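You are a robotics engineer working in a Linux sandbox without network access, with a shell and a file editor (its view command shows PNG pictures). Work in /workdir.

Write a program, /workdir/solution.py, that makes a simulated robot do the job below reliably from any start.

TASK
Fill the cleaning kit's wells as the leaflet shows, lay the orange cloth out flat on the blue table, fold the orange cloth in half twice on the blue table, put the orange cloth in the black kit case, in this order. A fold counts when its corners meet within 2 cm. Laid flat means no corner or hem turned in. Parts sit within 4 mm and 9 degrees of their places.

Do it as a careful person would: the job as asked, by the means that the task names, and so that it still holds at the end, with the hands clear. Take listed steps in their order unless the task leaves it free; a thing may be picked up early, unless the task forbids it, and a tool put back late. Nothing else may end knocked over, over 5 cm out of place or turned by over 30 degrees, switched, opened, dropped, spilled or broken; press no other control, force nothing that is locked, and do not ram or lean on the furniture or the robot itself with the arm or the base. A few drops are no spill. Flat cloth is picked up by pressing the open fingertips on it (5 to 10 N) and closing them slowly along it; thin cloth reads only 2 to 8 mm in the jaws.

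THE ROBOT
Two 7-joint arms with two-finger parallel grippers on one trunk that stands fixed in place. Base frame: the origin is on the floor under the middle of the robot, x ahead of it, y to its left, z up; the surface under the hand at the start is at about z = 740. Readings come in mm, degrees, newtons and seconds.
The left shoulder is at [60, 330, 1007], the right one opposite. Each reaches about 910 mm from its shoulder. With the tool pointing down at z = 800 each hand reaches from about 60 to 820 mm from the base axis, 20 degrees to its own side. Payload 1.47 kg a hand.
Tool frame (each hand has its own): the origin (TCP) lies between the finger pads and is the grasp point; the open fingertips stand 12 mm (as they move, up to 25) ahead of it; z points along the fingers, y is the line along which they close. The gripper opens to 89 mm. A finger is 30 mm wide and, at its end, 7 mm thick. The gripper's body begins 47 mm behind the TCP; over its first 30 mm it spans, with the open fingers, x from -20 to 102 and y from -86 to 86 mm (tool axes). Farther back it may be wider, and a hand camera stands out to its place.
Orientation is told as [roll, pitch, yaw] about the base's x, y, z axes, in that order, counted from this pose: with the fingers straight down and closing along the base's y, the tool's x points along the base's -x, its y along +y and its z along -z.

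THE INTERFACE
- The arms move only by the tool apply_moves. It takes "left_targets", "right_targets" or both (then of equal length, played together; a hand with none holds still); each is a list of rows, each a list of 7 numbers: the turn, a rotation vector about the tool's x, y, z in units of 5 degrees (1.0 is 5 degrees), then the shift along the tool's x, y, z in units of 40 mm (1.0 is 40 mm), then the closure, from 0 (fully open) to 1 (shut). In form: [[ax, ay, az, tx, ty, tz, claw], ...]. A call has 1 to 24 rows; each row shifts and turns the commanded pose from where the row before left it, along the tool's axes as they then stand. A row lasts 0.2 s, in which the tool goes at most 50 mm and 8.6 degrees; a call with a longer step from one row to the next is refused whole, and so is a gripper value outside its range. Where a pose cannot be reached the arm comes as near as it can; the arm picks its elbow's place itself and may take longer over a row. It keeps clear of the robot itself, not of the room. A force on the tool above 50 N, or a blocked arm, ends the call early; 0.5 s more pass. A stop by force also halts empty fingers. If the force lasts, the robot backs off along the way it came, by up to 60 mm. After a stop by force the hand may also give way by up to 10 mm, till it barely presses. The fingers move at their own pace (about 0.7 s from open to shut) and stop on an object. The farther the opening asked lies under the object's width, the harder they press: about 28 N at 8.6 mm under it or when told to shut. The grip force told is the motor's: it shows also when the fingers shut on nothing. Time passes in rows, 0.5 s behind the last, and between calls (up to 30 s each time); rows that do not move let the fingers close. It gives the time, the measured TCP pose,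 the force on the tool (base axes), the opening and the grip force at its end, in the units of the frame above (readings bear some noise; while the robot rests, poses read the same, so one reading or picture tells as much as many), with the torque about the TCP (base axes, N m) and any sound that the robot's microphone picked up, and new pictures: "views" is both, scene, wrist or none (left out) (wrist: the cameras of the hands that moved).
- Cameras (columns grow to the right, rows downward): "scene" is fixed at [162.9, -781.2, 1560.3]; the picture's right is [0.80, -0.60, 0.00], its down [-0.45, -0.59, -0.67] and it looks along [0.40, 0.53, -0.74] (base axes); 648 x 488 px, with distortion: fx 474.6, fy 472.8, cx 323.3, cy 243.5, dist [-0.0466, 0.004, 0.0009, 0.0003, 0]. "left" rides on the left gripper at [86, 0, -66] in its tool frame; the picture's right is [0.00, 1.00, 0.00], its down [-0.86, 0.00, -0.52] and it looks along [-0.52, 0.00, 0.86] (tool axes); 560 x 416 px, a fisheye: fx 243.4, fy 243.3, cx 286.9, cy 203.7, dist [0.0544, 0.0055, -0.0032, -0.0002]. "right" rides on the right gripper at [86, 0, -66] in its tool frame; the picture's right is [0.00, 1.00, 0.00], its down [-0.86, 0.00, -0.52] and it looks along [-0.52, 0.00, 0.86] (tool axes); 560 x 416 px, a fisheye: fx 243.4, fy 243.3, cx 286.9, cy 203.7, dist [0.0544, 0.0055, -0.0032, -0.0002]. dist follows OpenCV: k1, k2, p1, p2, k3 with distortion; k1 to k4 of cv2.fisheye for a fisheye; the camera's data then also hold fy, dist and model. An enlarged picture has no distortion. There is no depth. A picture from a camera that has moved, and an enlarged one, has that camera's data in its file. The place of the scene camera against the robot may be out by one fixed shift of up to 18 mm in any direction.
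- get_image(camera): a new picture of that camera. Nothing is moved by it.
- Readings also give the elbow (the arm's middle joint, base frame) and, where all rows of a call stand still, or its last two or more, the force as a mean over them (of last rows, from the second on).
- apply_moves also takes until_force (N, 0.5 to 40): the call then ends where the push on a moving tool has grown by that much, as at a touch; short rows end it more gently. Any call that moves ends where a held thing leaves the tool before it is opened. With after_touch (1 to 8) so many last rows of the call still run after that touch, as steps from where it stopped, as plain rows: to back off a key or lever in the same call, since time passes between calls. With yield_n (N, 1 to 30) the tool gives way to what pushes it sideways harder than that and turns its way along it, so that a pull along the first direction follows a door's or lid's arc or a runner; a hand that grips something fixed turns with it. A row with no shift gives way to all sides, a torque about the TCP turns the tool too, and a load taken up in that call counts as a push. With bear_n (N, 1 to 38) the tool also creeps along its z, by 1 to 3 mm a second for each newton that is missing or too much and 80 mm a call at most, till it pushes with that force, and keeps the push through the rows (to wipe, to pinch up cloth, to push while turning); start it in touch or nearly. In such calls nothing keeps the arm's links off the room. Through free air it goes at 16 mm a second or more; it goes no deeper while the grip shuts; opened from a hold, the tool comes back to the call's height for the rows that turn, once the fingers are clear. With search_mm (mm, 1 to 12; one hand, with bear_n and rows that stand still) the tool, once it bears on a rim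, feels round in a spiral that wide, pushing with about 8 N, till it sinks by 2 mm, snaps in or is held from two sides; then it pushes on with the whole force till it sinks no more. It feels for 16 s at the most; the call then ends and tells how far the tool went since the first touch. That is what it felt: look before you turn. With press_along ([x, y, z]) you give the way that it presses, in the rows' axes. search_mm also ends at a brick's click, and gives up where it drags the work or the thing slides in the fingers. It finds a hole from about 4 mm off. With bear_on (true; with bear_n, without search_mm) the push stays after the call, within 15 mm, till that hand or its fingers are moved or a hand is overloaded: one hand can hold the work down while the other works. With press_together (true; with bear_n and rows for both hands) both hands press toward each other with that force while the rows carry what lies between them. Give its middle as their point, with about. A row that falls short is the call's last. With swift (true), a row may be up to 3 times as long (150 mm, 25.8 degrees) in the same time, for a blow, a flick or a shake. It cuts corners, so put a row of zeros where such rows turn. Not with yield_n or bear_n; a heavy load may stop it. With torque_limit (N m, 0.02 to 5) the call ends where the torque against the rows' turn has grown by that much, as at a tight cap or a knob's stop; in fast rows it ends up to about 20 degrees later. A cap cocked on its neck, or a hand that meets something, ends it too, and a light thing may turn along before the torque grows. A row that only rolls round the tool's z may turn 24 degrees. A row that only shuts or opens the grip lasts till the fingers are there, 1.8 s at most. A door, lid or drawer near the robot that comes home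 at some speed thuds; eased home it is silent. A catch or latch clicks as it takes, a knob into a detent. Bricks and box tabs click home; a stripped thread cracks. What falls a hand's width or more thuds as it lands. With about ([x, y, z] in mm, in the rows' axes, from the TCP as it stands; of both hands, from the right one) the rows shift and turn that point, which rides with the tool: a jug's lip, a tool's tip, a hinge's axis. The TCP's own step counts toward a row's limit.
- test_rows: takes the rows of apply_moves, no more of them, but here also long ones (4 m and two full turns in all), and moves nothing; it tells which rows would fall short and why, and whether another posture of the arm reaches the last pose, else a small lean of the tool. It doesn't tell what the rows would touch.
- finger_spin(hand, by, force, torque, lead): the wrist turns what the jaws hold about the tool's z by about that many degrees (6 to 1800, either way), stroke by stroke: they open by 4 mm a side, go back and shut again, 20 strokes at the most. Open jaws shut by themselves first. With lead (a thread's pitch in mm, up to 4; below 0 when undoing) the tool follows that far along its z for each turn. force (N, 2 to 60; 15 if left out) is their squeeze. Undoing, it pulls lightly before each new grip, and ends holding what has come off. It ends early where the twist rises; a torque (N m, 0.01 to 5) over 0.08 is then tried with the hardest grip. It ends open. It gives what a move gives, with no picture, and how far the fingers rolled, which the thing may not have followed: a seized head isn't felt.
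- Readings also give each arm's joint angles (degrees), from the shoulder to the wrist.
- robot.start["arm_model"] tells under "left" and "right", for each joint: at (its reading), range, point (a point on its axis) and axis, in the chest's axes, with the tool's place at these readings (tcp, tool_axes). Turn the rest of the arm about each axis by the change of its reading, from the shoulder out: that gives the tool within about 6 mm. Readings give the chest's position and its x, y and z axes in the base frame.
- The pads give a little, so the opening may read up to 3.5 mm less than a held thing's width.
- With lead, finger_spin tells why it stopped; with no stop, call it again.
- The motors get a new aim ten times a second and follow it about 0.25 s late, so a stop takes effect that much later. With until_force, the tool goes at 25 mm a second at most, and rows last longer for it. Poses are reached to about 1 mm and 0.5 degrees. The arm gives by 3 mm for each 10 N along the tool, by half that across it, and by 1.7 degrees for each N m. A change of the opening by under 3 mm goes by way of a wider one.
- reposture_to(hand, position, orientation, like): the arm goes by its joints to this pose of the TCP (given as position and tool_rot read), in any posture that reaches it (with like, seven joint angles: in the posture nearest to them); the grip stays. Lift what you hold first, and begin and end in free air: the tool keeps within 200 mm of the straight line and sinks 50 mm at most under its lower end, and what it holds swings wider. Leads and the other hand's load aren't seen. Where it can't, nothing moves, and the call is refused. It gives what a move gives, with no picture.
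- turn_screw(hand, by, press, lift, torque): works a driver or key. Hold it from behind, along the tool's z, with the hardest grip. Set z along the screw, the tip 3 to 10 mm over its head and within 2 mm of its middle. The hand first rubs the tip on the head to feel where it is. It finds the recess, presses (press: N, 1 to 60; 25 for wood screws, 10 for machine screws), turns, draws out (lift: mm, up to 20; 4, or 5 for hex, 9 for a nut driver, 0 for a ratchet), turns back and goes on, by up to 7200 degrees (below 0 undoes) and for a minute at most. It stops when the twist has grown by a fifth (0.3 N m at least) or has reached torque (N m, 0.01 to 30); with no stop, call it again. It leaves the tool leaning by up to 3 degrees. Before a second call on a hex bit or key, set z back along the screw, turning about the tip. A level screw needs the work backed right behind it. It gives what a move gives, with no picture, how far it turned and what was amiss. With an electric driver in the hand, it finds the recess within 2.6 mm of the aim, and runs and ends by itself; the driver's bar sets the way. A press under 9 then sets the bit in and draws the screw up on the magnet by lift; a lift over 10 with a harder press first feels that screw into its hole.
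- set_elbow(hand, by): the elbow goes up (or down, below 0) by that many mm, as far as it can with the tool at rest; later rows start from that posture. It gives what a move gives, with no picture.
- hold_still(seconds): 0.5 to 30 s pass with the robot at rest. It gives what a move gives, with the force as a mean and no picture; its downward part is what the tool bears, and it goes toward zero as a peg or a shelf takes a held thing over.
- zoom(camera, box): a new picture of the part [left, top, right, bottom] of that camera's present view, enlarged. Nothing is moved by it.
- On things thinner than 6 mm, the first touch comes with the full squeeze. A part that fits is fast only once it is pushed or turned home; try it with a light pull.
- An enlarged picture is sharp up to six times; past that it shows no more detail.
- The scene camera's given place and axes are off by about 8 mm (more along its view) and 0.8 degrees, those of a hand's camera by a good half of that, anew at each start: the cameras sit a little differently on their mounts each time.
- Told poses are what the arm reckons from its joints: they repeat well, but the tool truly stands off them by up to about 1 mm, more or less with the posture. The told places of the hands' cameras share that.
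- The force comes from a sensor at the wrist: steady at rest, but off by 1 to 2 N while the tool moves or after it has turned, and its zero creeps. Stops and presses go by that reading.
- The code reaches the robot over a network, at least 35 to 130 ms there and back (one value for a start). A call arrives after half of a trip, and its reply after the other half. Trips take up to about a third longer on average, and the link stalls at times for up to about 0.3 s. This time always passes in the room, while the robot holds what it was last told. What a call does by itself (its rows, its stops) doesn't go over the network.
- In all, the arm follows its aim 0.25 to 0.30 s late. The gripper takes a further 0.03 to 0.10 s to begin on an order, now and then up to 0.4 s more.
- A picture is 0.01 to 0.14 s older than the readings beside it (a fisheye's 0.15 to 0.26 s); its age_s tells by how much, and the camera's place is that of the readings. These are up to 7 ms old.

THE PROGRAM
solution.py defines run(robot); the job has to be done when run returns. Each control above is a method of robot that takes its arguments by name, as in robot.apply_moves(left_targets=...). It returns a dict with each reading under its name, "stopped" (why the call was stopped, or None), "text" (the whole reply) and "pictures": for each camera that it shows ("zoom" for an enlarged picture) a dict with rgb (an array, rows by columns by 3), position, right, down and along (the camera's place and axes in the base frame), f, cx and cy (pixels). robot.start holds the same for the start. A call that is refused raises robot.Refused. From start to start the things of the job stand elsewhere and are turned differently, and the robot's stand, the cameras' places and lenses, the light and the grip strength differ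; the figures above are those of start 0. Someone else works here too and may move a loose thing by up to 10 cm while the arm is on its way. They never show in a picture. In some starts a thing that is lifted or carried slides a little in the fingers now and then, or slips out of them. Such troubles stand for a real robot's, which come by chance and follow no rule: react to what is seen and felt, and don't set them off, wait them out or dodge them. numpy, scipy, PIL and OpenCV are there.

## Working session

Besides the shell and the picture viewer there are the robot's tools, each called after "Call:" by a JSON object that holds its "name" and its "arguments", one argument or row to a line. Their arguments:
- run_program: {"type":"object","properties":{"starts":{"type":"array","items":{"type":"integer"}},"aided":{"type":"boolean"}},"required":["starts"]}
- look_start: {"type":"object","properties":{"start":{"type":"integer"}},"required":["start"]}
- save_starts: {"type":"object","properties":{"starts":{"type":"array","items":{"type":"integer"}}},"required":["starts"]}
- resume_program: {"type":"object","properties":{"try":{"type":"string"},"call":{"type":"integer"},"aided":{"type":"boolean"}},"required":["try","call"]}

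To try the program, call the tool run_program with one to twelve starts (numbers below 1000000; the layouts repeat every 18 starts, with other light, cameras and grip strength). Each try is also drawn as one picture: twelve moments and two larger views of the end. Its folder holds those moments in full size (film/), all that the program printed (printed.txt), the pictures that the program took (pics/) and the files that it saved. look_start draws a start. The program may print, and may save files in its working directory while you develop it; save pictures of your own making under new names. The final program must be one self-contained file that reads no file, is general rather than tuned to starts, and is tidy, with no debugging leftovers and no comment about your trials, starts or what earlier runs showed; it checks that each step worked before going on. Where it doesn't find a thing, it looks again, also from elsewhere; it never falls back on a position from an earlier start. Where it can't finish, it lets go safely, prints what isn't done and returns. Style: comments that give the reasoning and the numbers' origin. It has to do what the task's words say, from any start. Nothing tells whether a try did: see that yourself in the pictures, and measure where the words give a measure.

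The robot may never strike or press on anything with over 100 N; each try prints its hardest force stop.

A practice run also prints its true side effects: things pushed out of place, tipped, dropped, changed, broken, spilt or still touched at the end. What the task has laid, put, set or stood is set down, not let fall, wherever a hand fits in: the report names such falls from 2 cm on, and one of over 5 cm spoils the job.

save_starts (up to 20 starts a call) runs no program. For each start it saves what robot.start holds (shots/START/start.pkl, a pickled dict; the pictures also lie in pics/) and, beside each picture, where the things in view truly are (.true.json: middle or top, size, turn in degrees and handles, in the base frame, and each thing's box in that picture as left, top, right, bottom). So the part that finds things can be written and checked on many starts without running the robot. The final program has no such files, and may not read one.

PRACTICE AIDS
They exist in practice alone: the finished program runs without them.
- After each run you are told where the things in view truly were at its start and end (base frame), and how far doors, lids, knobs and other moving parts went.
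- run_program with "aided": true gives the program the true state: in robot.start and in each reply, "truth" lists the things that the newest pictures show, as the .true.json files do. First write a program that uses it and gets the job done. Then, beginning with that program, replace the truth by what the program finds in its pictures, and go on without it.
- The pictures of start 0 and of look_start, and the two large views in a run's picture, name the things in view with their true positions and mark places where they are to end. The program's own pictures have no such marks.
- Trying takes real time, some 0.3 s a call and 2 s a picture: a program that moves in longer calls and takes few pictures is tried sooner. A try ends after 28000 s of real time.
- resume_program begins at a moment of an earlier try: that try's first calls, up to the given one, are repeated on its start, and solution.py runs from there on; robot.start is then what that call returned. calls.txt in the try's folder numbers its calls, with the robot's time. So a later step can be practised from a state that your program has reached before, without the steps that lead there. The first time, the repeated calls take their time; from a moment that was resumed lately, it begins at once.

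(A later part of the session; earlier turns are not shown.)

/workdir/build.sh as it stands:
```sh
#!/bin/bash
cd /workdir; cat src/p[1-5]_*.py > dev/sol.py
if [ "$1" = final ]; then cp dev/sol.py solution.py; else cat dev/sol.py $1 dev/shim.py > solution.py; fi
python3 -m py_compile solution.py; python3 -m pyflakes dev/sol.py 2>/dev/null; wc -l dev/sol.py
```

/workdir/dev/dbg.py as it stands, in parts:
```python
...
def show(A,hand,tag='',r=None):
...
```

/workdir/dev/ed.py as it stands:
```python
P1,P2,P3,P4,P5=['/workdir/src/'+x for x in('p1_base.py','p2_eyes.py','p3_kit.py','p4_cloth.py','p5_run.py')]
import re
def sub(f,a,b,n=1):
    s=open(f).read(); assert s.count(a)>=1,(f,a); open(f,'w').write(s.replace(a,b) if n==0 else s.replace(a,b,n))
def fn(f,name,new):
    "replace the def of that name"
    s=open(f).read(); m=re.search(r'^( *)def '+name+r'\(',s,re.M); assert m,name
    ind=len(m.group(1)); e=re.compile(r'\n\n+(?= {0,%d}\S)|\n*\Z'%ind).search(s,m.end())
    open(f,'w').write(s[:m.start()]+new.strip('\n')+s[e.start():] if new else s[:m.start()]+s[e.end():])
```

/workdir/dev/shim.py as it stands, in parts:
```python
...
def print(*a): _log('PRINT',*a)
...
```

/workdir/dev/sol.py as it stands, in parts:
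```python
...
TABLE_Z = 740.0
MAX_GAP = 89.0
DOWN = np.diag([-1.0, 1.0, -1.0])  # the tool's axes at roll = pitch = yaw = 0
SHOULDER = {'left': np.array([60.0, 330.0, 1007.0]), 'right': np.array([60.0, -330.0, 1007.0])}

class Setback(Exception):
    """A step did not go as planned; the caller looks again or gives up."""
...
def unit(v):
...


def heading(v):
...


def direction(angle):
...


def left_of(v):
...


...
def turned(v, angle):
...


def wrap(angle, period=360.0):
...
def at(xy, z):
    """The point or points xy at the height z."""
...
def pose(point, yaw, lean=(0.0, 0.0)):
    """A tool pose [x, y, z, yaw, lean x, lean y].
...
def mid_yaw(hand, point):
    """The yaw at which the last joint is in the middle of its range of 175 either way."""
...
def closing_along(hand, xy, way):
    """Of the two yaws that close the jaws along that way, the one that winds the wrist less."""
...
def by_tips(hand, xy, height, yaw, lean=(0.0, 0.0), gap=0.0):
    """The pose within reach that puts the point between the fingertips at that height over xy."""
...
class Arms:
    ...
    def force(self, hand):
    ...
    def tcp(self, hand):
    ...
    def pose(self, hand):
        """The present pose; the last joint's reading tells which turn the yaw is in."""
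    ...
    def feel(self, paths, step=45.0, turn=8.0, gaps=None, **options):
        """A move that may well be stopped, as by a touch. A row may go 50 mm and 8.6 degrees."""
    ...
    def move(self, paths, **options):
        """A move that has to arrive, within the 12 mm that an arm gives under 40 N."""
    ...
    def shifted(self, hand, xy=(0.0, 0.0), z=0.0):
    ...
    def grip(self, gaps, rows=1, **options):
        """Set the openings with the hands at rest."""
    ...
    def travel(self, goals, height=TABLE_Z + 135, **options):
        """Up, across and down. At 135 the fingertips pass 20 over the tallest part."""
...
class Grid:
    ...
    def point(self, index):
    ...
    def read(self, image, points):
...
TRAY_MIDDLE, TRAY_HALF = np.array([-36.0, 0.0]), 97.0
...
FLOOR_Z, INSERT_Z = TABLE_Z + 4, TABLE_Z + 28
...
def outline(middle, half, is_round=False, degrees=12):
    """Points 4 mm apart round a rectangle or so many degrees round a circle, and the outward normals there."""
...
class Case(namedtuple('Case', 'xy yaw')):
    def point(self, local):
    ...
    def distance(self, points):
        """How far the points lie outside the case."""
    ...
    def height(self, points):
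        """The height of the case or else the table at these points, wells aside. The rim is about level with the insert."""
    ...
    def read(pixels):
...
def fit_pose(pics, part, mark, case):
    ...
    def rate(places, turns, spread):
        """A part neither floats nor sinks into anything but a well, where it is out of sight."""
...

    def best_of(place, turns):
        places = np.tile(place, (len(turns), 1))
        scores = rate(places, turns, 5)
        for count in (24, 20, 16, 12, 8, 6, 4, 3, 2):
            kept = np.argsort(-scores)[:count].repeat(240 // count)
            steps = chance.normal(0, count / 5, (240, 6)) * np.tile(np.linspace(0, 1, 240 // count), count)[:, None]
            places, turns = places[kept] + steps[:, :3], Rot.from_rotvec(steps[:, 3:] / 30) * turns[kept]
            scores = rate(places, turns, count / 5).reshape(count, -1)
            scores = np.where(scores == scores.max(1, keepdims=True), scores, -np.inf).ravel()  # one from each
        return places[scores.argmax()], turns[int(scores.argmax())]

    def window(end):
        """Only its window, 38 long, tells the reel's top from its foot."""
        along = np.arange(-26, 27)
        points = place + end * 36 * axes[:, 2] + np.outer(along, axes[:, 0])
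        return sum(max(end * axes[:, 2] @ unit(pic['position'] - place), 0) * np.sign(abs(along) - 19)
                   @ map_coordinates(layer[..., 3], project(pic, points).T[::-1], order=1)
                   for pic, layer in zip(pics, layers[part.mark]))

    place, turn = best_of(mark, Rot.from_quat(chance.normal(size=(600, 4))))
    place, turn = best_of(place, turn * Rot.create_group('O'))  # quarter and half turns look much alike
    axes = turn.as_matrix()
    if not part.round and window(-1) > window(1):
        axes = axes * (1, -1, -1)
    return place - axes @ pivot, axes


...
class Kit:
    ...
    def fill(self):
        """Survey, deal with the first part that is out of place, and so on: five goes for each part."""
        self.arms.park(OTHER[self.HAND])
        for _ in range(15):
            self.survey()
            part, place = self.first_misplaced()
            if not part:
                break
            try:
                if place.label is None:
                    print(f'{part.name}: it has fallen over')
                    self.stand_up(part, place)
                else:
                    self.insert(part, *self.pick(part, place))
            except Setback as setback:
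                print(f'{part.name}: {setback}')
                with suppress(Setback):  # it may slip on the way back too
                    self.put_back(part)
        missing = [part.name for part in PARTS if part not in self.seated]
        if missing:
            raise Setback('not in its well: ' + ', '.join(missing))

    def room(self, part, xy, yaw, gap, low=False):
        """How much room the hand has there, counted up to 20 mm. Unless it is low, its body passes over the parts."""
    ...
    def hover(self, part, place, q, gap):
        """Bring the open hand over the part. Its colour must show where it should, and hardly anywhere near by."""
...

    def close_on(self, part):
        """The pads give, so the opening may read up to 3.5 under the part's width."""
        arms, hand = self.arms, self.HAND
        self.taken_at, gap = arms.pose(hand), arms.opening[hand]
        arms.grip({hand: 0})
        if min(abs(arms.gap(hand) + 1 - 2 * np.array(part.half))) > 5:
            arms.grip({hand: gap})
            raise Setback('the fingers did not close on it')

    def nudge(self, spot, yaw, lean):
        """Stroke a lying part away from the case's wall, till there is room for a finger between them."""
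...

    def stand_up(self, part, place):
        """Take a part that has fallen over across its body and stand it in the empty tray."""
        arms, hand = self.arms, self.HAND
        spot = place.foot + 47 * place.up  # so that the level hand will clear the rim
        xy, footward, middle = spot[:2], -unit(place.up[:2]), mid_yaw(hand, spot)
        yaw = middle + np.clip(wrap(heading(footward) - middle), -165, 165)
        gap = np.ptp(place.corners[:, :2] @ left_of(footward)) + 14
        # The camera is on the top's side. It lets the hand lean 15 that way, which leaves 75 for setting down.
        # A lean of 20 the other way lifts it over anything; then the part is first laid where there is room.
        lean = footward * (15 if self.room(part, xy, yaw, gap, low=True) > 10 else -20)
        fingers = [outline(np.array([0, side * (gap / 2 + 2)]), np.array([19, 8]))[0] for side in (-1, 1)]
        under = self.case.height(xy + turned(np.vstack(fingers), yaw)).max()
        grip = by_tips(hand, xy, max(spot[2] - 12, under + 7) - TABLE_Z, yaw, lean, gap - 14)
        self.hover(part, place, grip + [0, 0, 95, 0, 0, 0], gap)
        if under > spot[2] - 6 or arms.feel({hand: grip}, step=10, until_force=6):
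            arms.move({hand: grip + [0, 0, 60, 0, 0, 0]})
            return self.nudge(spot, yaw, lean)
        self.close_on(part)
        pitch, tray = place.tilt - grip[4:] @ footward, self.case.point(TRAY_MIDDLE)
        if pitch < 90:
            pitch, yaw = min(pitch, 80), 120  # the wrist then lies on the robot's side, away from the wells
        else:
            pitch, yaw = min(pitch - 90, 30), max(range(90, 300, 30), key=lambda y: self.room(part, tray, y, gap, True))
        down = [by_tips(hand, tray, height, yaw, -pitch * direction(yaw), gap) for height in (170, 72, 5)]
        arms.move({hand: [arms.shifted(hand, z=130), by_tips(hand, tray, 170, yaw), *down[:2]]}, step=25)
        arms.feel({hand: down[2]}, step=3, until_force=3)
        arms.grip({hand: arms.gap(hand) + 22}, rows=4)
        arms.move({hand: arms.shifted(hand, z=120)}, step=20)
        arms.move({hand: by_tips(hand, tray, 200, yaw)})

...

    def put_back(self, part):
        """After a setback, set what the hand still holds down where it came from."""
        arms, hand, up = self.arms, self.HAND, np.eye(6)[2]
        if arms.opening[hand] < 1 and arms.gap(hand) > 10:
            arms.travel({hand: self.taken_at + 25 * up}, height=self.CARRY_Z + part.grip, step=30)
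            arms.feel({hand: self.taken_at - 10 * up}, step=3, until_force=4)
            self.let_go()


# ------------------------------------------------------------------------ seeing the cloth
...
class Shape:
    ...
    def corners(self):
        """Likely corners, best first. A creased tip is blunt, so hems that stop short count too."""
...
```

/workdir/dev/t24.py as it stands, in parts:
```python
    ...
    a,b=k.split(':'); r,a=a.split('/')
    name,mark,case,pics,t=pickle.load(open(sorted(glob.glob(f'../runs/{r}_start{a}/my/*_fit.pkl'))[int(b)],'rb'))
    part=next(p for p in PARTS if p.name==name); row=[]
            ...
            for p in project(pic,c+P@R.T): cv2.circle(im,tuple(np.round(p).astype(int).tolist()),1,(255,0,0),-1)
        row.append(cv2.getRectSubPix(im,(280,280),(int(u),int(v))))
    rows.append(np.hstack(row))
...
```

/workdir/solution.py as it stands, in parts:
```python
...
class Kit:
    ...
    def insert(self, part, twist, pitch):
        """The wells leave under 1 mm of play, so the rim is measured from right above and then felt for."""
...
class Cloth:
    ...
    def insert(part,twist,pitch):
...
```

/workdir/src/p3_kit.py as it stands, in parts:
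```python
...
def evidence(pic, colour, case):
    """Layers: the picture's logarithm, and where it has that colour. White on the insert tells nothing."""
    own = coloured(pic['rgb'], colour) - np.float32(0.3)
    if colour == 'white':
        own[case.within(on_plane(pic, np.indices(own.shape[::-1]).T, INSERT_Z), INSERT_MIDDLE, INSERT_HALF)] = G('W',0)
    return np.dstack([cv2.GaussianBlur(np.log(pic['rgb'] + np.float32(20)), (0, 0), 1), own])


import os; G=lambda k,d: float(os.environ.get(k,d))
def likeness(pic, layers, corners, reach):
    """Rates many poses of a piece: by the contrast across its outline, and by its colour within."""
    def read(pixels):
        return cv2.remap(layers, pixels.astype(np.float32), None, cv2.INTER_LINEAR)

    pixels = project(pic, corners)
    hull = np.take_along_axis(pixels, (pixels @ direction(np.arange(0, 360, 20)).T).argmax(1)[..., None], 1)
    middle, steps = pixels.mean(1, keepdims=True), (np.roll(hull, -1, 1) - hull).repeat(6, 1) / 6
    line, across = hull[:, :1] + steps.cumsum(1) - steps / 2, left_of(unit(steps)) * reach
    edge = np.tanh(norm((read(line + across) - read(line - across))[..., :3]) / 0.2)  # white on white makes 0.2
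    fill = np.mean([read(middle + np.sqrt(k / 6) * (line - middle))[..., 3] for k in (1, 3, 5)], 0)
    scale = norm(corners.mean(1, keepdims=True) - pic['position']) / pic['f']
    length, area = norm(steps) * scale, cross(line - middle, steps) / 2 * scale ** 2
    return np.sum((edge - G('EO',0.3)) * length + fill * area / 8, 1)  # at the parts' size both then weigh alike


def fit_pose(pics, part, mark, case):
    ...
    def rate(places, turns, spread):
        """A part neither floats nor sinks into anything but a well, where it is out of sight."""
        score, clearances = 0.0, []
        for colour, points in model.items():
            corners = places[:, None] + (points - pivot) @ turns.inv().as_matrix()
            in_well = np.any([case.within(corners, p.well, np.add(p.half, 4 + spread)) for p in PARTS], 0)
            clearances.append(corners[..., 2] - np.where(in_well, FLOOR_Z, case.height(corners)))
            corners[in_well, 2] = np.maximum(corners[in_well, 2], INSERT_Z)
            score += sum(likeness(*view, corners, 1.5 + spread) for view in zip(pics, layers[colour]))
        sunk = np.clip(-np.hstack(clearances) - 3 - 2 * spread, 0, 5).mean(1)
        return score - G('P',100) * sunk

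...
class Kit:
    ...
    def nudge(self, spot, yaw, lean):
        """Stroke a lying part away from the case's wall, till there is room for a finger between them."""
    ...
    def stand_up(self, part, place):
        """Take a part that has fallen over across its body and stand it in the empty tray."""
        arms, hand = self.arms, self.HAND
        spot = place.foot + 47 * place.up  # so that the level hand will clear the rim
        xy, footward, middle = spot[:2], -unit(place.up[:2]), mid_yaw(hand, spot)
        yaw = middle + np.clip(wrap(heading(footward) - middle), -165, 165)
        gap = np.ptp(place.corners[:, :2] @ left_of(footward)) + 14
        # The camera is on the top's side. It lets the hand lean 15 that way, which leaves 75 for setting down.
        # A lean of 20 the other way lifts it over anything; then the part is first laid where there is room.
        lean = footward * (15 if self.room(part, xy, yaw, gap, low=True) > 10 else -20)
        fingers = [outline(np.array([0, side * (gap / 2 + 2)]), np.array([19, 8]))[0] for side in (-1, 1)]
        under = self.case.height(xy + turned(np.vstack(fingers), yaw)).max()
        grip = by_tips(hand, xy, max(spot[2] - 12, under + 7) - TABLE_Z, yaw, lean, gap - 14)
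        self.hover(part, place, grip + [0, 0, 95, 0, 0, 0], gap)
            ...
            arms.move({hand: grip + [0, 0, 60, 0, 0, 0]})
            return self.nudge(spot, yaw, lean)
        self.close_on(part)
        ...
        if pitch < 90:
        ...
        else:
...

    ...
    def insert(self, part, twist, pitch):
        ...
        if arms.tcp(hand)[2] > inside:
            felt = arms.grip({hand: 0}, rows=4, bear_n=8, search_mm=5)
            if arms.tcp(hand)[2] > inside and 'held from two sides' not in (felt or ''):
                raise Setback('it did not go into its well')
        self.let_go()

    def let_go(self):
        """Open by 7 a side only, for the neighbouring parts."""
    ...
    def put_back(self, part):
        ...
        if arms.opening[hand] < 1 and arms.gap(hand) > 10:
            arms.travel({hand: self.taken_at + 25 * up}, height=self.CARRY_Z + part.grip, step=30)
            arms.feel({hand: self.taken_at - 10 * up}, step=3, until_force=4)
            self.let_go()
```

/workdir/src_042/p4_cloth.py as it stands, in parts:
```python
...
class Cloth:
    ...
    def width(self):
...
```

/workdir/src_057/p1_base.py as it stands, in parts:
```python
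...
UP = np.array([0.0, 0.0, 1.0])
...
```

```bash
cd /workdir/dev && cat > _e.py <<'E'
from ed import *
sub(P3,"import os; G=lambda k,d: float(os.environ.get(k,d))\n","")
sub(P3,"G('W',0)","0"); sub(P3,"G('EO',0.3)","0.3"); sub(P3,"G('P',100)","100")
sub(P3,"A part neither floats nor sinks into anything but a well, where it is out of sight.","A part sinks into nothing but a well, and what is in there doesn't show.")
sub(P3,"spot = place.foot + 47 * place.up  # so that the level hand will clear the rim","spot = place.foot + 52 * place.up  # any lower, and the wrist would meet the rim before the foot the floor")
sub(P3,"lean 15 that way, which leaves 75","lean 18 that way, which leaves 72")
sub(P3,"(15 if self.room","(18 if self.room")
sub(P3,"return self.nudge(spot, yaw, lean)","return self.nudge(place.foot + 36 * place.up, yaw, lean)  # all three bodies are about 70 long")
sub(P3,'''            felt = arms.grip({hand: 0}, rows=4, bear_n=8, search_mm=5)
            if arms.tcp(hand)[2] > inside and 'held from two sides' not in (felt or ''):
                raise Setback('it did not go into its well')
        self.let_go()
''','''            arms.grip({hand: 0}, rows=4, bear_n=8, search_mm=5)
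        self.let_go()  # whether it is in is seen afterward
''')
sub(P3,"self.taken_at + 25 * up","self.taken_at + 40 * up")
E
python3 _e.py; cd ..; sed -i 's/s\/it had fallen over\/stood\//s\/it ha. fallen over\/fallen\//' dev/K; ./build.sh dev/e11.py
```

```text
1700 dev/sol.py
```

Call:
{"name": "run_program", "arguments": {
  "starts": [1,4,6,8,13,17,11,12],
  "aided": true
}}

```text
start 1: the program ran to its end; ended at 695 s after 346 calls; force stops 0; side effects: none; picture: runs/065_start1/film.png
truly, at the start (base frame, mm): solvent bottle middle [537.0, -41.0, 784.0], turned 46.0 degrees; swab tube middle [670.0, -228.0, 781.0], turned -96.0 degrees; reel cleaner middle [629.0, -166.0, 776.0], turned -54.0 degrees; orange cloth middle [458.0, 291.0, 760.0], its own corners [[374.0, 351.0, 745.0], [448.0, 292.0, 741.0], [411.0, 231.0, 757.0], [523.0, 401.0, 741.0]], 26% lying open; blue table top [630.0, 50.0, 740.0], turned -90.0 degrees; black kit case top [440.0, -204.0, 744.0], turned -90.0 degrees
truly, at the end (base frame, mm): solvent bottle middle [502.0, -343.0, 787.0], turned -92.0 degrees; swab tube middle [440.0, -345.0, 785.0], turned -91.0 degrees; reel cleaner middle [380.0, -344.0, 780.0], turned -89.0 degrees; orange cloth middle [458.0, 291.0, 760.0], its own corners [[374.0, 351.0, 745.0], [448.0, 292.0, 741.0], [411.0, 231.0, 757.0], [523.0, 401.0, 741.0]], 26% lying open; blue table top [630.0, 50.0, 740.0], turned -90.0 degrees; black kit case top [438.0, -206.0, 744.0], turned -90.0 degrees; black kit case middle [439.0, -242.0, 755.0], turned -90.0 degrees

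start 4: the program ran to its end; ended at 789 s after 389 calls; force stops 0; side effects: none; picture: runs/065_start4/film.png
truly, at the start (base frame, mm): solvent bottle middle [627.0, 14.0, 784.0], turned 64.0 degrees; swab tube middle [694.0, -134.0, 781.0], turned -88.0 degrees; reel cleaner middle [501.0, -49.0, 776.0], turned -50.0 degrees; orange cloth middle [490.0, 271.0, 760.0], its own corners [[418.0, 324.0, 754.0], [483.0, 266.0, 741.0], [466.0, 242.0, 796.0], [532.0, 374.0, 741.0]], 28% lying open; blue table top [630.0, 50.0, 740.0], turned -90.0 degrees; black kit case top [440.0, -204.0, 744.0], turned -90.0 degrees
truly, at the end (base frame, mm): solvent bottle middle [503.0, -343.0, 787.0], turned -89.0 degrees; swab tube middle [441.0, -341.0, 785.0], turned -102.0 degrees; reel cleaner middle [381.0, -342.0, 780.0], turned -90.0 degrees; orange cloth middle [490.0, 271.0, 760.0], its own corners [[418.0, 324.0, 754.0], [483.0, 266.0, 741.0], [466.0, 242.0, 796.0], [532.0, 374.0, 741.0]], 28% lying open; blue table top [630.0, 50.0, 740.0], turned -90.0 degrees; black kit case top [440.0, -204.0, 744.0], turned -90.0 degrees; black kit case middle [440.0, -240.0, 755.0], turned -90.0 degrees

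start 6: the program ran to its end; ended at 766 s after 374 calls; force stops 0; side effects: kit cassette was dropped, not set down; kit bottle was dropped, not set down; picture: runs/065_start6/film.png
truly, at the start (base frame, mm): solvent bottle middle [772.0, -178.0, 784.0], turned -80.0 degrees; swab tube middle [632.0, -241.0, 781.0], turned -50.0 degrees; reel cleaner middle [650.0, -147.0, 776.0], turned -125.0 degrees; orange cloth middle [637.0, 254.0, 761.0], its own corners [[560.0, 306.0, 745.0], [633.0, 255.0, 741.0], [591.0, 197.0, 751.0], [675.0, 352.0, 741.0]], 26% lying open; blue table top [680.0, 50.0, 740.0], turned -90.0 degrees; black kit case top [490.0, -204.0, 744.0], turned -90.0 degrees
truly, at the end (base frame, mm): solvent bottle middle [552.0, -343.0, 787.0], turned -90.0 degrees; swab tube middle [492.0, -343.0, 785.0], turned -89.0 degrees; reel cleaner middle [408.0, -184.0, 773.0], turned 0.0 degrees; orange cloth middle [637.0, 254.0, 761.0], its own corners [[560.0, 306.0, 745.0], [633.0, 255.0, 741.0], [591.0, 197.0, 751.0], [675.0, 352.0, 741.0]], 26% lying open; blue table top [680.0, 50.0, 740.0], turned -90.0 degrees; black kit case top [490.0, -204.0, 744.0], turned -90.0 degrees; black kit case middle [490.0, -240.0, 755.0], turned -90.0 degrees

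start 8: the program ran to its end; ended at 803 s after 415 calls; force stops 0; side effects: none; picture: runs/065_start8/film.png
truly, at the start (base frame, mm): solvent bottle middle [619.0, -145.0, 784.0], turned -22.0 degrees; swab tube middle [497.0, 12.0, 781.0], turned 122.0 degrees; reel cleaner middle [627.0, -321.0, 776.0], turned -85.0 degrees; orange cloth middle [477.0, 284.0, 760.0], its own corners [[394.0, 337.0, 751.0], [457.0, 282.0, 741.0], [451.0, 176.0, 742.0], [566.0, 378.0, 741.0]], 30% lying open; blue table top [580.0, 50.0, 740.0], turned -90.0 degrees; black kit case top [390.0, -204.0, 744.0], turned -90.0 degrees; black kit case middle [390.0, -240.0, 755.0], turned -90.0 degrees; leaflet middle [783.0, -254.0, 873.0], turned -94.0 degrees
truly, at the end (base frame, mm): solvent bottle middle [452.0, -343.0, 787.0], turned -89.0 degrees; swab tube middle [392.0, -343.0, 785.0], turned -88.0 degrees; reel cleaner middle [419.0, -419.0, 754.0], turned 96.0 degrees; orange cloth middle [477.0, 284.0, 760.0], its own corners [[394.0, 337.0, 751.0], [457.0, 282.0, 741.0], [451.0, 176.0, 742.0], [566.0, 378.0, 741.0]], 30% lying open; blue table top [580.0, 50.0, 740.0], turned -90.0 degrees; black kit case top [390.0, -204.0, 744.0], turned -90.0 degrees; black kit case middle [390.0, -240.0, 755.0], turned -90.0 degrees; leaflet middle [783.0, -254.0, 873.0], turned -94.0 degrees

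start 13: the program ran to its end; ended at 528 s after 256 calls; force stops 0; side effects: none; picture: runs/065_start13/film.png
truly, at the start (base frame, mm): solvent bottle middle [734.0, -360.0, 784.0], turned -19.0 degrees; swab tube middle [709.0, -275.0, 781.0], turned -146.0 degrees; reel cleaner middle [648.0, -148.0, 776.0], turned -14.0 degrees; orange cloth middle [532.0, 209.0, 759.0], its own corners [[461.0, 274.0, 749.0], [522.0, 207.0, 743.0], [490.0, 161.0, 756.0], [592.0, 310.0, 741.0]], 27% lying open; blue table top [680.0, 0.0, 740.0], turned -90.0 degrees; black kit case top [490.0, -254.0, 744.0], turned -90.0 degrees
truly, at the end (base frame, mm): solvent bottle middle [544.0, -398.0, 787.0], turned -88.0 degrees; swab tube middle [484.0, -397.0, 785.0], turned -94.0 degrees; reel cleaner middle [422.0, -395.0, 780.0], turned -92.0 degrees; orange cloth middle [532.0, 209.0, 759.0], its own corners [[461.0, 274.0, 749.0], [522.0, 207.0, 743.0], [490.0, 161.0, 756.0], [592.0, 310.0, 741.0]], 27% lying open; blue table top [680.0, 0.0, 740.0], turned -90.0 degrees; black kit case top [485.0, -257.0, 744.0], turned -91.0 degrees; black kit case middle [484.0, -294.0, 755.0], turned -91.0 degrees

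start 17: the program ran to its end; ended at 466 s after 234 calls; force stops 0; side effects: none; picture: runs/065_start17/film.png
truly, at the start (base frame, mm): solvent bottle middle [636.0, -43.0, 784.0], turned 52.0 degrees; swab tube middle [583.0, -204.0, 781.0], turned 61.0 degrees; reel cleaner middle [641.0, -145.0, 776.0], turned -114.0 degrees; orange cloth middle [522.0, 184.0, 758.0], its own corners [[458.0, 257.0, 741.0], [483.0, 198.0, 741.0], [522.0, 52.0, 741.0], [607.0, 278.0, 741.0]], 34% lying open; blue table top [630.0, 0.0, 740.0], turned -90.0 degrees; black kit case top [440.0, -254.0, 744.0], turned -90.0 degrees; black kit case middle [440.0, -290.0, 755.0], turned -90.0 degrees; leaflet middle [791.0, -152.0, 873.0], turned -94.0 degrees
truly, at the end (base frame, mm): solvent bottle middle [502.0, -392.0, 787.0], turned -87.0 degrees; swab tube middle [442.0, -391.0, 785.0], turned -87.0 degrees; reel cleaner middle [380.0, -393.0, 780.0], turned -89.0 degrees; orange cloth middle [522.0, 184.0, 758.0], its own corners [[458.0, 257.0, 741.0], [483.0, 198.0, 741.0], [522.0, 52.0, 741.0], [607.0, 278.0, 741.0]], 34% lying open; blue table top [630.0, 0.0, 740.0], turned -90.0 degrees; black kit case top [440.0, -254.0, 744.0], turned -90.0 degrees; black kit case middle [440.0, -290.0, 755.0], turned -90.0 degrees

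start 11: the program ran to its end; ended at 873 s after 411 calls; force stops 0; side effects: none; picture: runs/065_start11/film.png
truly, at the start (base frame, mm): solvent bottle middle [543.0, 54.0, 784.0], turned -87.0 degrees; swab tube middle [616.0, 94.0, 781.0], turned -34.0 degrees; reel cleaner middle [638.0, -83.0, 776.0], turned -155.0 degrees; orange cloth middle [465.0, 390.0, 759.0], its own corners [[398.0, 460.0, 741.0], [461.0, 399.0, 741.0], [403.0, 354.0, 751.0], [546.0, 485.0, 741.0]], 26% lying open; blue table top [580.0, 150.0, 740.0], turned -90.0 degrees; black kit case top [407.0, -246.0, 744.0], turned 1.0 degrees; black kit case middle [444.0, -245.0, 755.0], turned 1.0 degrees
truly, at the end (base frame, mm): solvent bottle middle [546.0, -180.0, 787.0], turned 0.0 degrees; swab tube middle [548.0, -242.0, 785.0], turned 2.0 degrees; reel cleaner middle [541.0, -303.0, 788.0], turned 0.0 degrees; orange cloth middle [465.0, 390.0, 759.0], its own corners [[398.0, 460.0, 741.0], [461.0, 399.0, 741.0], [403.0, 354.0, 751.0], [546.0, 485.0, 741.0]], 26% lying open; blue table top [580.0, 150.0, 740.0], turned -90.0 degrees; black kit case top [409.0, -246.0, 744.0], turned 1.0 degrees; black kit case middle [445.0, -245.0, 755.0], turned 1.0 degrees

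start 12: the program ran to its end; ended at 721 s after 362 calls; force stops 0; side effects: none; picture: runs/065_start12/film.png
truly, at the start (base frame, mm): solvent bottle middle [794.0, -396.0, 784.0], turned -179.0 degrees; swab tube middle [676.0, -80.0, 781.0], turned 154.0 degrees; reel cleaner middle [739.0, -269.0, 776.0], turned -77.0 degrees; orange cloth middle [608.0, 244.0, 763.0], its own corners [[561.0, 323.0, 760.0], [554.0, 251.0, 743.0], [529.0, 212.0, 741.0], [677.0, 309.0, 741.0]], 21% lying open; blue table top [730.0, 50.0, 740.0], turned -90.0 degrees; black kit case top [540.0, -204.0, 744.0], turned -90.0 degrees
truly, at the end (base frame, mm): solvent bottle middle [603.0, -342.0, 787.0], turned -93.0 degrees; swab tube middle [546.0, -346.0, 789.0], turned -79.0 degrees; reel cleaner middle [500.0, -346.0, 793.0], turned -103.0 degrees; orange cloth middle [608.0, 244.0, 763.0], its own corners [[561.0, 323.0, 760.0], [554.0, 251.0, 743.0], [529.0, 212.0, 741.0], [677.0, 309.0, 741.0]], 21% lying open; blue table top [730.0, 50.0, 740.0], turned -90.0 degrees; black kit case top [540.0, -204.0, 744.0], turned -90.0 degrees; black kit case middle [540.0, -240.0, 755.0], turned -90.0 degrees
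```

```bash
cd /workdir; cat > dev/K2 <<'E'
#!/usr/bin/env python3
import sys,glob,re
for d in sorted(glob.glob('/workdir/runs/%s*'%sys.argv[1])):
    out=[];n=0
    for l in open(d+'/log.txt'):
        if l[0].isdigit(): n=l.split()[0]
        if l.startswith('FIT'):
            m=re.match(r"FIT (\w+) \[(.*?)\] tilt (\d+) hd (\S+) \('err', (\[.*?\]), (\d+)",l)
            if not m: out.append('|'+l[4:6]+l[9:].split(' hd')[0].replace(' ','')); continue
            e=eval(m[5]); bad=max(map(abs,e))>5 or abs(int(m[3])-int(m[6]))>4
            out.append(f"|{n}:{m[1][:2]}{'' if int(m[6])<3 else ' t'+m[6]}"+(f" BAD{[round(x) for x in e]}t{m[3]}" if bad else ''))
        elif l.startswith('LABEL') and l.split()[-1]!='None' and abs(int(l.split()[-1]))>4: out.append('lab'+l.split()[-1])
        elif l.startswith('NOTE'): out.append(l.split()[1])
        elif 'search_mm' in l: out.append('srch')
        elif l.startswith(('PRINT','CRASH')) and not re.search('fallen|dropped|not done|all done',l):
            t=l.strip().split(': ',1)[-1]
            for a,b in(('left the tool','slip'),('no longer','gone'),('did not close','noclose'),('force on the tool changed','touch'),('out of reach','reach')):
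                if a in t: t=b
            out.append(t[-70:])
    print(d.split('start')[1],' '.join(out))
E
chmod +x dev/K2; dev/K2 065
```

```text
1 |34:so DROP |61:so t90 |87:so srch |115:so |124:sw BAD[0, -1, -26]t1 DROP |149:sw t90 |175:sw |203:sw |212:re DROP |237:re t90 |263:re |290:re BAD[-3, -3, 17]t8 srch |317:re srch |344:re
11 |34:so DROP |59:so |86:so |95:sw DROP |121:sw t90 |145:sw t90 |169:sw |195:sw |222:sw |231:re DROP |256:re t90 |279:re t90 |303:re |330:re BAD[8, 0, 6]t92 |354:re srch |381:re t30 noclose |402:re t31 noclose not in its well: reel cleaner
12 |33:so DROP |58:so t90 |83:so |109:so |118:sw slip |138:sw srch |166:sw |175:re DROP |200:re t52 noclose |220:re t53 noclose |239:re t53 noclose |258:re t53 noclose |278:re t53 noclose |297:re t53 noclose |316:re t53 noclose |336:re t53 noclose |355:re t53 noclose not in its well: reel cleaner
13 |32:so DROP |58:so t90 |83:so srch |110:so |119:sw BAD[2, -1, -20]t2 DROP |144:sw |170:sw |179:re DROP |205:re t30 |228:re |254:re
17 |32:so DROP |58:so |84:so |93:sw DROP |120:sw |146:sw |155:re DROP |181:re t90 |205:re srch |232:re
4 |34:so DROP |61:so t90 nudge |87:so t90 nudge |113:so t90 |140:so |166:so |175:sw DROP |202:sw t90 |227:sw |254:sw |263:re DROP |289:re t88 nudge |313:re t90 nudge |337:re t62 |361:re |387:re
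6 |33:so DROP |59:so t116 |85:so t90 |109:so srch |137:so |146:sw DROP |171:sw |198:sw |207:re DROP |233:re t90 noclose |252:re t90 noclose |271:re t90 noclose |290:re t90 noclose |309:re t90 noclose |328:re t90 noclose |347:re t90 noclose |367:re t90 noclose not in its well: reel cleaner
8 |33:so DROP |59:so |86:so |95:sw DROP |122:sw |150:sw |159:re DROP |184:re t90 nudge |209:re t90 nudge |234:re t90 nudge |258:re t90 nudge |282:re t90 nudge |306:re t90 nudge |330:re t90 nudge |354:re t90 nudge |379:re t90 nudge |403:re t90 nudge not in its well: reel cleaner
```

```bash
cd /workdir; cp final_058.py solution.py; cd dev; sed -i "s|sorted(glob.glob(f'../runs/{r}_start{a}/my/\*_fit.pkl'))\[int(b)\]|f'../runs/{r}_start{a}/my/{int(b)+1:03d}_fit.pkl'|; s/(280,280)/(250,250)/" t24.py; python3 t24.py 065/1:124 065/1:290 065/11:330 065/11:381 065/12:220 065/6:252 065/8:234; for r in 058 061 065; do echo $r $(cat ../runs/${r}*/log.txt 2>/dev/null | grep -c search_mm) $(cat ../runs/${r}*/log.txt 2>/dev/null| grep -c "insert.*until_force': 4"); done
```

```text
058 0 0
061 4 35
065 8 25
```

View /workdir/pics/b.png

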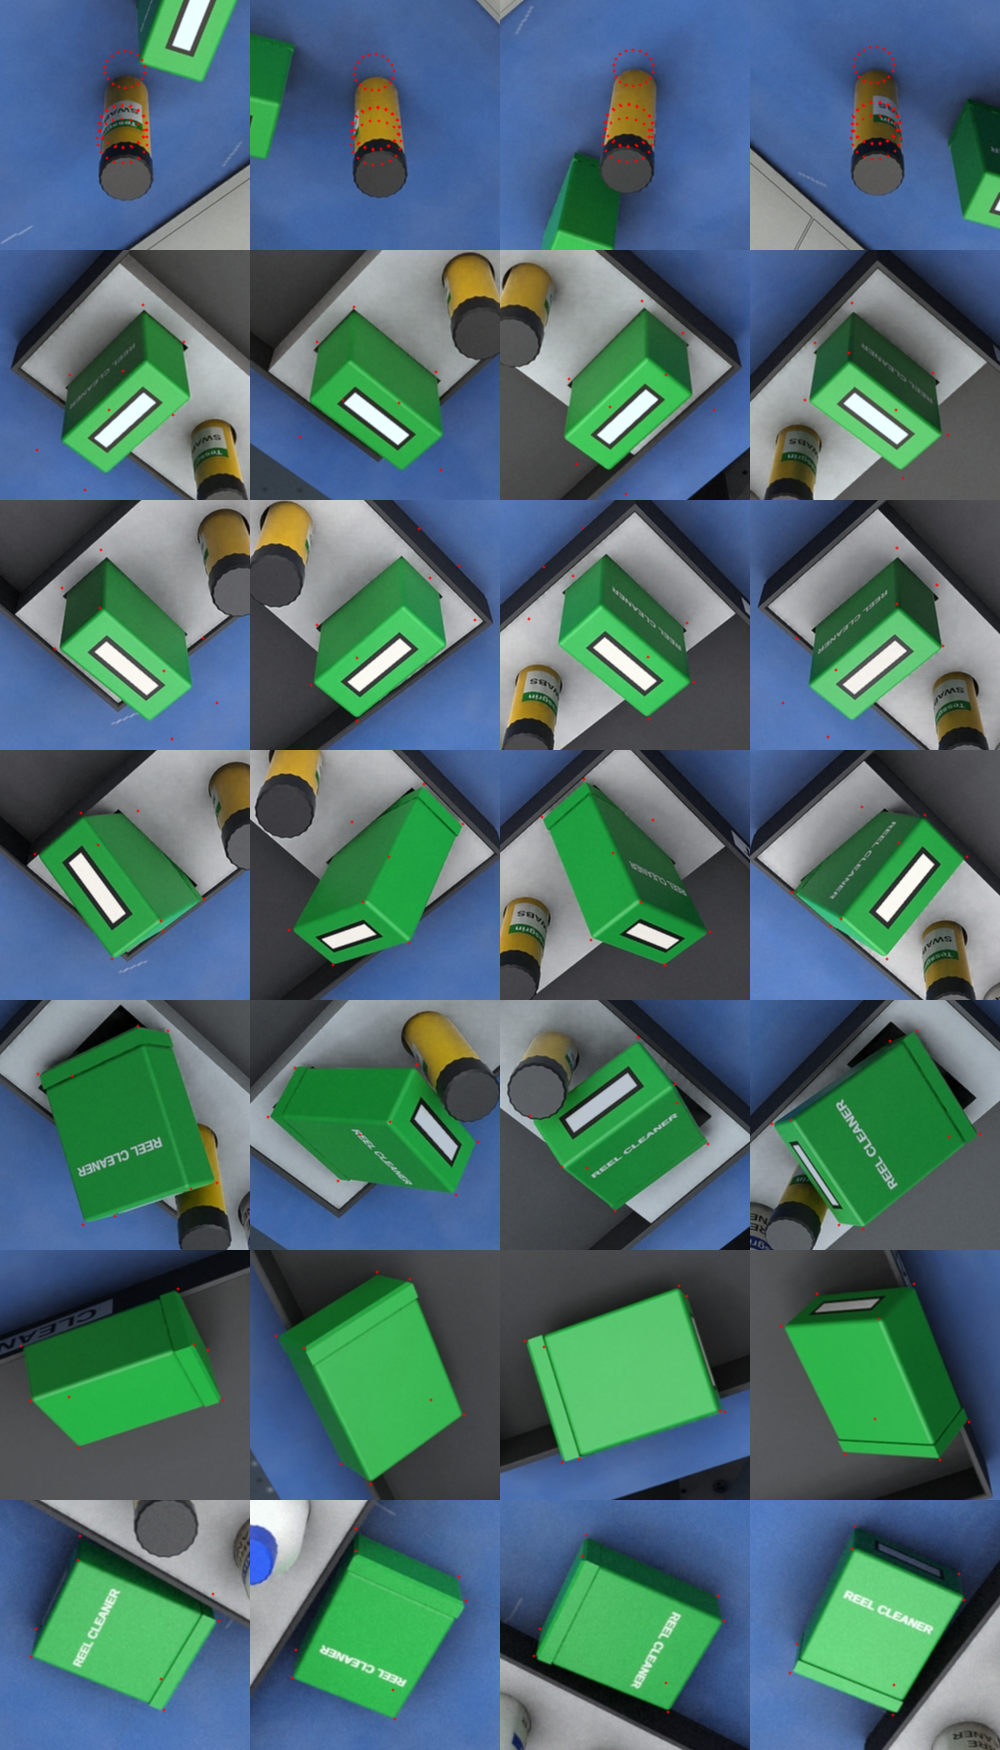

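```bash
cd /workdir && export KEEP='s/\|(leafl|blue)[^|]*//g'; (dev/T 065/8 235 250 170; echo; dev/T 065/6 253 260 170; echo; dev/T 065/12 221 228 170; echo; dev/T 065/11 360 369 200;  dev/T 065/11 384 390 170) | grep -v "^SURVEY\|^PRINT" | sed 's/ order//; s/stopped in //; s/(right hand)//'
```

```text
236 r[410,-418,891][0,20,5] g70.8 
238 r[410,-418,855][0,20,5] g70.8 
239 r[427,-417,822][0,20,6] g1.6 
240 {'until_force': 3} r[426,-418,796][0,20,6] g1.6 ['row 11 : touch'] 
241 BEAR r[428,-431,796][0,20,6] g0.8 F[0,1,2] 
242 r[427,-416,821][0,20,5] g1.6 
243 {'until_force': 3} r[427,-417,796][0,20,5] g1.6 ['row 10 : touch'] 
244 BEAR r[430,-445,797][0,20,5] g2.0 F[-2,2,8] |reel c ([419,-420,759],96.0,90)
NOTE nudge

254 r[414,-208,873][0,-18,89] g75.6 
256 {'until_force': 6} r[413,-208,779][0,-18,89] g75.6 
257 r[414,-208,779][0,-18,89] g61.9 F[-1,0,3] |reel c ([414,-185,771],-1.0,90)
258 r[413,-209,779][0,-18,89] g76.3 

222 r[504,-349,908][0,20,155] g75.7 
224 {'until_force': 6} r[505,-349,812][0,20,155] g75.7 
225 r[505,-349,812][0,20,155] g62.1 
226 r[505,-349,812][0,20,155] g75.9 

360 r[411,-228,919][0,0,90] g27.9 |reel c ([410,-228,859],-90.0,7)
361 r[464,-304,921][0,0,-179] g27.9[0.04,0.02,0.01] |reel c ([464,-305,861],1.0,6)
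363 r[548,-304,861][0,0,-178] g27.9[0.08,0.0,0.0] |reel c ([548,-303,801],1.0,7)
364 {'until_force': 4} r[548,-304,861][0,0,-178] g27.9[-0.01,0.01,-0.01] ['row 2 : touch'] 
365 BEAR r[548,-303,861][0,1,-178] g27.9 F[-2,-1,7][0.0,-0.04,-0.02] |reel c ([549,-303,801],1.0,7)
366 BEAR r[545,-300,859][0,1,-178] g27.9 F[-1,-2,7][-0.14,-0.14,-0.02] ['the right tool went since the first touch: [-3.1,3.2,-1.6]'] |swab t ([548,-242,785],2.0,0) |reel c ([548,-301,800],2.0,1
367 r[545,-300,859][0,1,-178] g41.9 |reel c ([541,-303,788],1.0,30)
368 r[544,-299,925][0,0,-178] g41.9[-0.01,-0.01,-0.01] 
384 r[542,-304,908][-5,20,-13] g42.8 F[-1,2,2] 
386 {'until_force': 6} r[542,-304,814][-5,20,-13] g42.8 
387 r[543,-303,814][-4,20,-12] g33.5 F[0,2,0] |reel c ([541,-303,789],0.0,31)
388 r[542,-304,814][-4,20,-13] g42.5 |solven ([546,-180,787],0.0,0) |reel c ([541,-303,788],0.0,31)
```

```bash
cd /workdir/dev && cat > _e.py <<'E'
from ed import *
s=open(P3).read()
a=s.index("    def best_of"); b=s.index("    def window(")
s=s[:a]+'''    def best_of(places, turns, doubt):
        places = np.broadcast_to(places, (len(turns), 3))
        scores = rate(places, turns, doubt)
        for count in (24, 20, 16, 12, 8, 6, 4, 3, 2):
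            kept, spread = np.argsort(-scores)[:count].repeat(240 // count), max(doubt * count / 24, 0.5)
            steps = chance.normal(0, spread, (240, 6)) * np.tile(np.linspace(0, 1, 240 // count), count)[:, None]
            places, turns = places[kept] + steps[:, :3], Rot.from_rotvec(steps[:, 3:] / 30) * turns[kept]
            scores = rate(places, turns, spread).reshape(count, -1)
            scores = np.where(scores == scores.max(1, keepdims=True), scores, -np.inf).ravel()  # one from each
        best = int(scores.argmax())
        return scores[best], places[best], turns[best]

'''+s[b:]
a=s.index("    place, turn = best_of(mark"); b=s.index("    axes = turn.as_matrix()")
s=s[:a]+'''    upright = Rot.from_rotvec(np.outer(case.yaw + np.arange(0, 180, 7.5), (0, 0, 1)), degrees=True)
    feet = at(mark, case.height(mark)), at(case.point(part.well), FLOOR_Z)
    fits = [best_of(foot + pivot, upright, 2) for foot in feet]  # the likeliest poses get a search of their own
    fits.append(best_of(mark, Rot.from_quat(chance.normal(size=(600, 4))), 5))
    fits.append(best_of(fits[-1][1], fits[-1][2] * Rot.create_group('O'), 3))  # quarter and half turns look alike
    _, place, turn = max(fits, key=lambda fit: fit[0])
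'''+s[b:]
open(P3,'w').write(s)
sub(P3,'''            arms.grip({hand: 0}, rows=4, bear_n=8, search_mm=5)
        self.let_go()  # whether it is in is seen afterward
''','''            felt = arms.grip({hand: 0}, rows=4, bear_n=8, search_mm=5)
            if arms.tcp(hand)[2] > inside and 'held from two sides' not in (felt or ''):
                raise Setback('it did not go into its well')
        self.let_go()
''')
fn(P3,'close_on','''
    def close_on(self, part):
        """The pads give, so the opening may read up to 3.5 under the part's width."""
        arms, hand = self.arms, self.HAND
        self.taken_at, gap = arms.pose(hand), arms.opening[hand]
        arms.grip({hand: 0})
        if not 2 * min(part.half) - 6 < arms.gap(hand) < gap - 6:
            arms.grip({hand: gap})
            raise Setback('the fingers did not close on it')
''')
fn(P3,'nudge','''
    def nudge(self, part, place):
        """Stroke a lying part away from the case's wall, to make room for a finger between them."""
        arms, hand = self.arms, self.HAND
        spot = place.foot + 36 * place.up
        xy, yaw = spot[:2], closing_along(hand, spot, left_of(place.up))
        way = unit(xy - self.case.xy if self.case.distance(xy) else self.case.point(TRAY_MIDDLE) - xy)
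        middle = by_tips(hand, xy, spot[2] - TABLE_Z, yaw, -20 * direction(yaw))
        self.hover(part, place, middle + 95 * UP, 50)
        for length in (14, 28):  # it rolls half as far, and has to stay under the tips, which are 14 thick
            arms.travel({hand: middle + 45 * UP}, gaps={hand: 2})
            creep = np.clip(arms.force(hand)[2], -2, 3)
            if arms.feel({hand: middle}, step=3, until_force=3):
                arms.feel({hand: arms.shifted(hand, length * way)}, step=2, bear_n=4 + creep)

    def take_fallen(self, part, place):
        """Close on it, if there is a way. Gives the hand's pitch that would stand it up, if there is one."""
        arms, hand, footward = self.arms, self.HAND, -unit(place.up[:2])
        middle = mid_yaw(hand, place.foot)
        crosswise = middle + np.clip(wrap(heading(footward) - middle), -165, 165)
        # Best is a grip 52 from the foot, leaning toward the top as far as the camera allows: with less of either,
        # the wrist meets the rim before the part stands. A lean of 20 the other way lifts the camera over anything.
        # The last resort is to take it from end to end.
        for yaw, along, lean in ((crosswise, 52, 18), (crosswise, 52, -20),
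                                 (closing_along(hand, place.foot, footward), part.height / 2, -20)):
            spot = place.foot + along * place.up
            xy, gap = spot[:2], np.ptp(place.corners[:, :2] @ direction(yaw + 90)) + 14
            under = self.case.height(xy + turned(outline(0, np.array([19, gap / 2 + 10]))[0], yaw)).max()
            if gap > MAX_GAP or under > spot[2] - 6 or lean > 0 and self.room(part, xy, yaw, gap, low=True) < 10:
                continue
            grip = by_tips(hand, xy, max(spot[2] - 12, under + 7) - TABLE_Z, yaw, lean * direction(yaw), gap - 14)
            self.hover(part, place, grip + 95 * UP, gap)
            if not arms.feel({hand: grip}, step=10, until_force=6):
                self.close_on(part)
                return place.tilt - grip[4:] @ footward if yaw == crosswise else np.inf
        self.nudge(part, place)
        raise Setback('the fingers have no room round it')
''')
fn(P3,'stand_up','''
    def stand_up(self, part, place):
        """Stand a part that has fallen over in the empty tray, or at least lay it there where there is room."""
        arms, hand, tray = self.arms, self.HAND, self.case.point(TRAY_MIDDLE)
        pitch = self.take_fallen(part, place)
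        if pitch < 90:
            pitch, yaw = min(pitch, 80), 120  # the wrist then lies on the robot's side, away from the wells
        else:
            pitch, yaw = 20, max(range(90, 300, 30), key=lambda yaw: self.room(part, tray, yaw, 70, low=True))
        down = [by_tips(hand, tray, height, yaw, -pitch * direction(yaw)) for height in (170, 72, 5)]
        arms.move({hand: [arms.shifted(hand, z=130), by_tips(hand, tray, 170, yaw), *down[:2]]}, step=25)
        arms.feel({hand: down[2]}, step=3, until_force=3)
        arms.grip({hand: arms.gap(hand) + 22}, rows=4)
        arms.move({hand: arms.shifted(hand, z=120)}, step=20)
        arms.move({hand: by_tips(hand, tray, 200, yaw)})
''')
fn(P3,'put_back','''
    def put_back(self, part):
        """After a setback, set what the hand still holds down where it came from; it may have slid in the fingers."""
        arms, hand = self.arms, self.HAND
        if arms.opening[hand] < 1 and arms.gap(hand) > 10:
            arms.travel({hand: self.taken_at + 40 * UP}, height=self.CARRY_Z + part.grip, step=30)
            arms.feel({hand: self.taken_at - 10 * UP}, step=3, until_force=4)
            self.let_go()
''')
sub(P1,"SHOULDER = {","UP = np.eye(6)[2]  # added to a pose, raises it by 1 mm\nSHOULDER = {")
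E
python3 _e.py; grep -n "\bUP\b\|0, 0, [0-9a-z_ +-]*, 0, 0, 0\]" ../src/p4_cloth.py; cat ../src/p[1-5]_*.py > sol.py; (python3 t23.py 065 > o1 & python3 t23.py 063,064 > o2; wait); cat o1 o2
python3 - <<'E'
import glob,re,numpy as np
for r in('061','065'):
  out=[]
  for f in sorted(glob.glob(f'../runs/{r}*/log.txt')):
    L=open(f).read().split('\n'); pos={}
    for i,l in enumerate(L):
        if "insert" in l and "until_force': 4" in l:
            m=re.search(r'\|(solven|swab t|reel c) \((\[.*?\]), \S+, (\d+)',L[i-1])
            if not m: continue
            tcp=eval(re.search(r' r(\[.*?\])',L[i-1])[1]); p=eval(m[2])
            e=[re.search(r'\|'+m[1]+r' \((\[.*?\])',x) for x in L[i:i+6]]; e=[eval(x[1]) for x in e if x]
            if e: out.append('%s%s t%s held%s off%s'%(m[1][:2],'*' if any('search' in x for x in L[i:i+4]) else '',m[3],np.subtract(p,tcp)[:2].tolist(),np.subtract(p,e[-1])[:2].tolist()))
  print(r,'; '.join(out).replace(', ',','))
E
```

```text
224:            arms.travel({hand: start + [0, 0, 45, 0, 0, 0]}, gaps={hand: 6})
389:        arms.travel({hand: q + [0, 0, 28, 0, 0, 0] for hand, q in poses.items()}, gaps=dict.fromkeys(poses, gap))
065_start11 257 reel 754.0 [ 1. -1.  1.] tilt 94/90
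99
126
061 so t1 held[1,-1] off[-1,0]; sw t0 held[1,-1] off[-1,0]; re t0 held[0,0] off[0,0]; so t1 held[2,-1] off[0,-1]; sw t0 held[0,-1] off[0,-1]; re t1 held[0,-1] off[-1,0]; so* t2 held[1,0] off[3,-2]; sw t0 held[0,1] off[-1,0]; re t1 held[1,1] off[0,0]; so t1 held[1,-1] off[-1,0]; sw t0 held[0,0] off[0,-1]; re t0 held[0,2] off[-1,1]; so t1 held[0,0] off[1,0]; sw t0 held[2,0] off[0,-1]; re t0 held[1,1] off[0,0]; so t0 held[0,0] off[0,-1]; sw t0 held[0,0] off[0,0]; re t1 held[0,1] off[2,0]; so t0 held[1,-1] off[0,0]; sw t0 held[1,-1] off[0,0]; re t1 held[0,0] off[0,0]; so t1 held[0,1] off[0,0]; sw t0 held[0,0] off[0,-1]; re t0 held[0,0] off[0,0]; so* t1 held[1,1] off[-2,0]; sw* t0 held[1,2] off[-2,3]; re t0 held[0,-1] off[0,0]; so* t0 held[-1,1] off[3,2]; sw t0 held[-1,-1] off[0,-1]; so t0 held[0,0] off[-1,-1]; sw t0 held[0,0] off[-1,0]; re t1 held[1,-1] off[-1,0]; so t0 held[-2,0] off[-1,0]; sw t0 held[0,-1] off[0,0]; re t1 held[0,-1] off[1,0]
065 so* t0 held[0,-1] off[-2,-3]; sw t0 held[0,1] off[-1,0]; re t1 held[0,0] off[-1,-1]; re* t1 held[7,1] off[-1,6]; re* t0 held[2,0] off[0,-2]; so t0 held[0,0] off[-1,0]; sw t0 held[-1,0] off[-1,0]; sw t0 held[0,-1] off[1,0]; re t0 held[0,-1] off[0,-1]; re* t7 held[0,1] off[7,0]; so t1 held[0,-1] off[-1,0]; sw* t0 held[0,1] off[0,3]; so* t1 held[-1,0] off[9,5]; sw t0 held[-1,0] off[0,0]; re t0 held[0,0] off[0,0]; so t1 held[1,1] off[0,-1]; sw t0 held[0,0] off[-1,-1]; re* t1 held[0,0] off[0,0]; so t0 held[-1,0] off[0,0]; sw t0 held[0,0] off[1,1]; re t0 held[-1,-1] off[-2,-1]; so* t0 held[0,2] off[-1,3]; sw t1 held[1,0] off[-1,0]; so t0 held[0,1] off[-1,-1]; sw t0 held[0,1] off[0,-1]
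```

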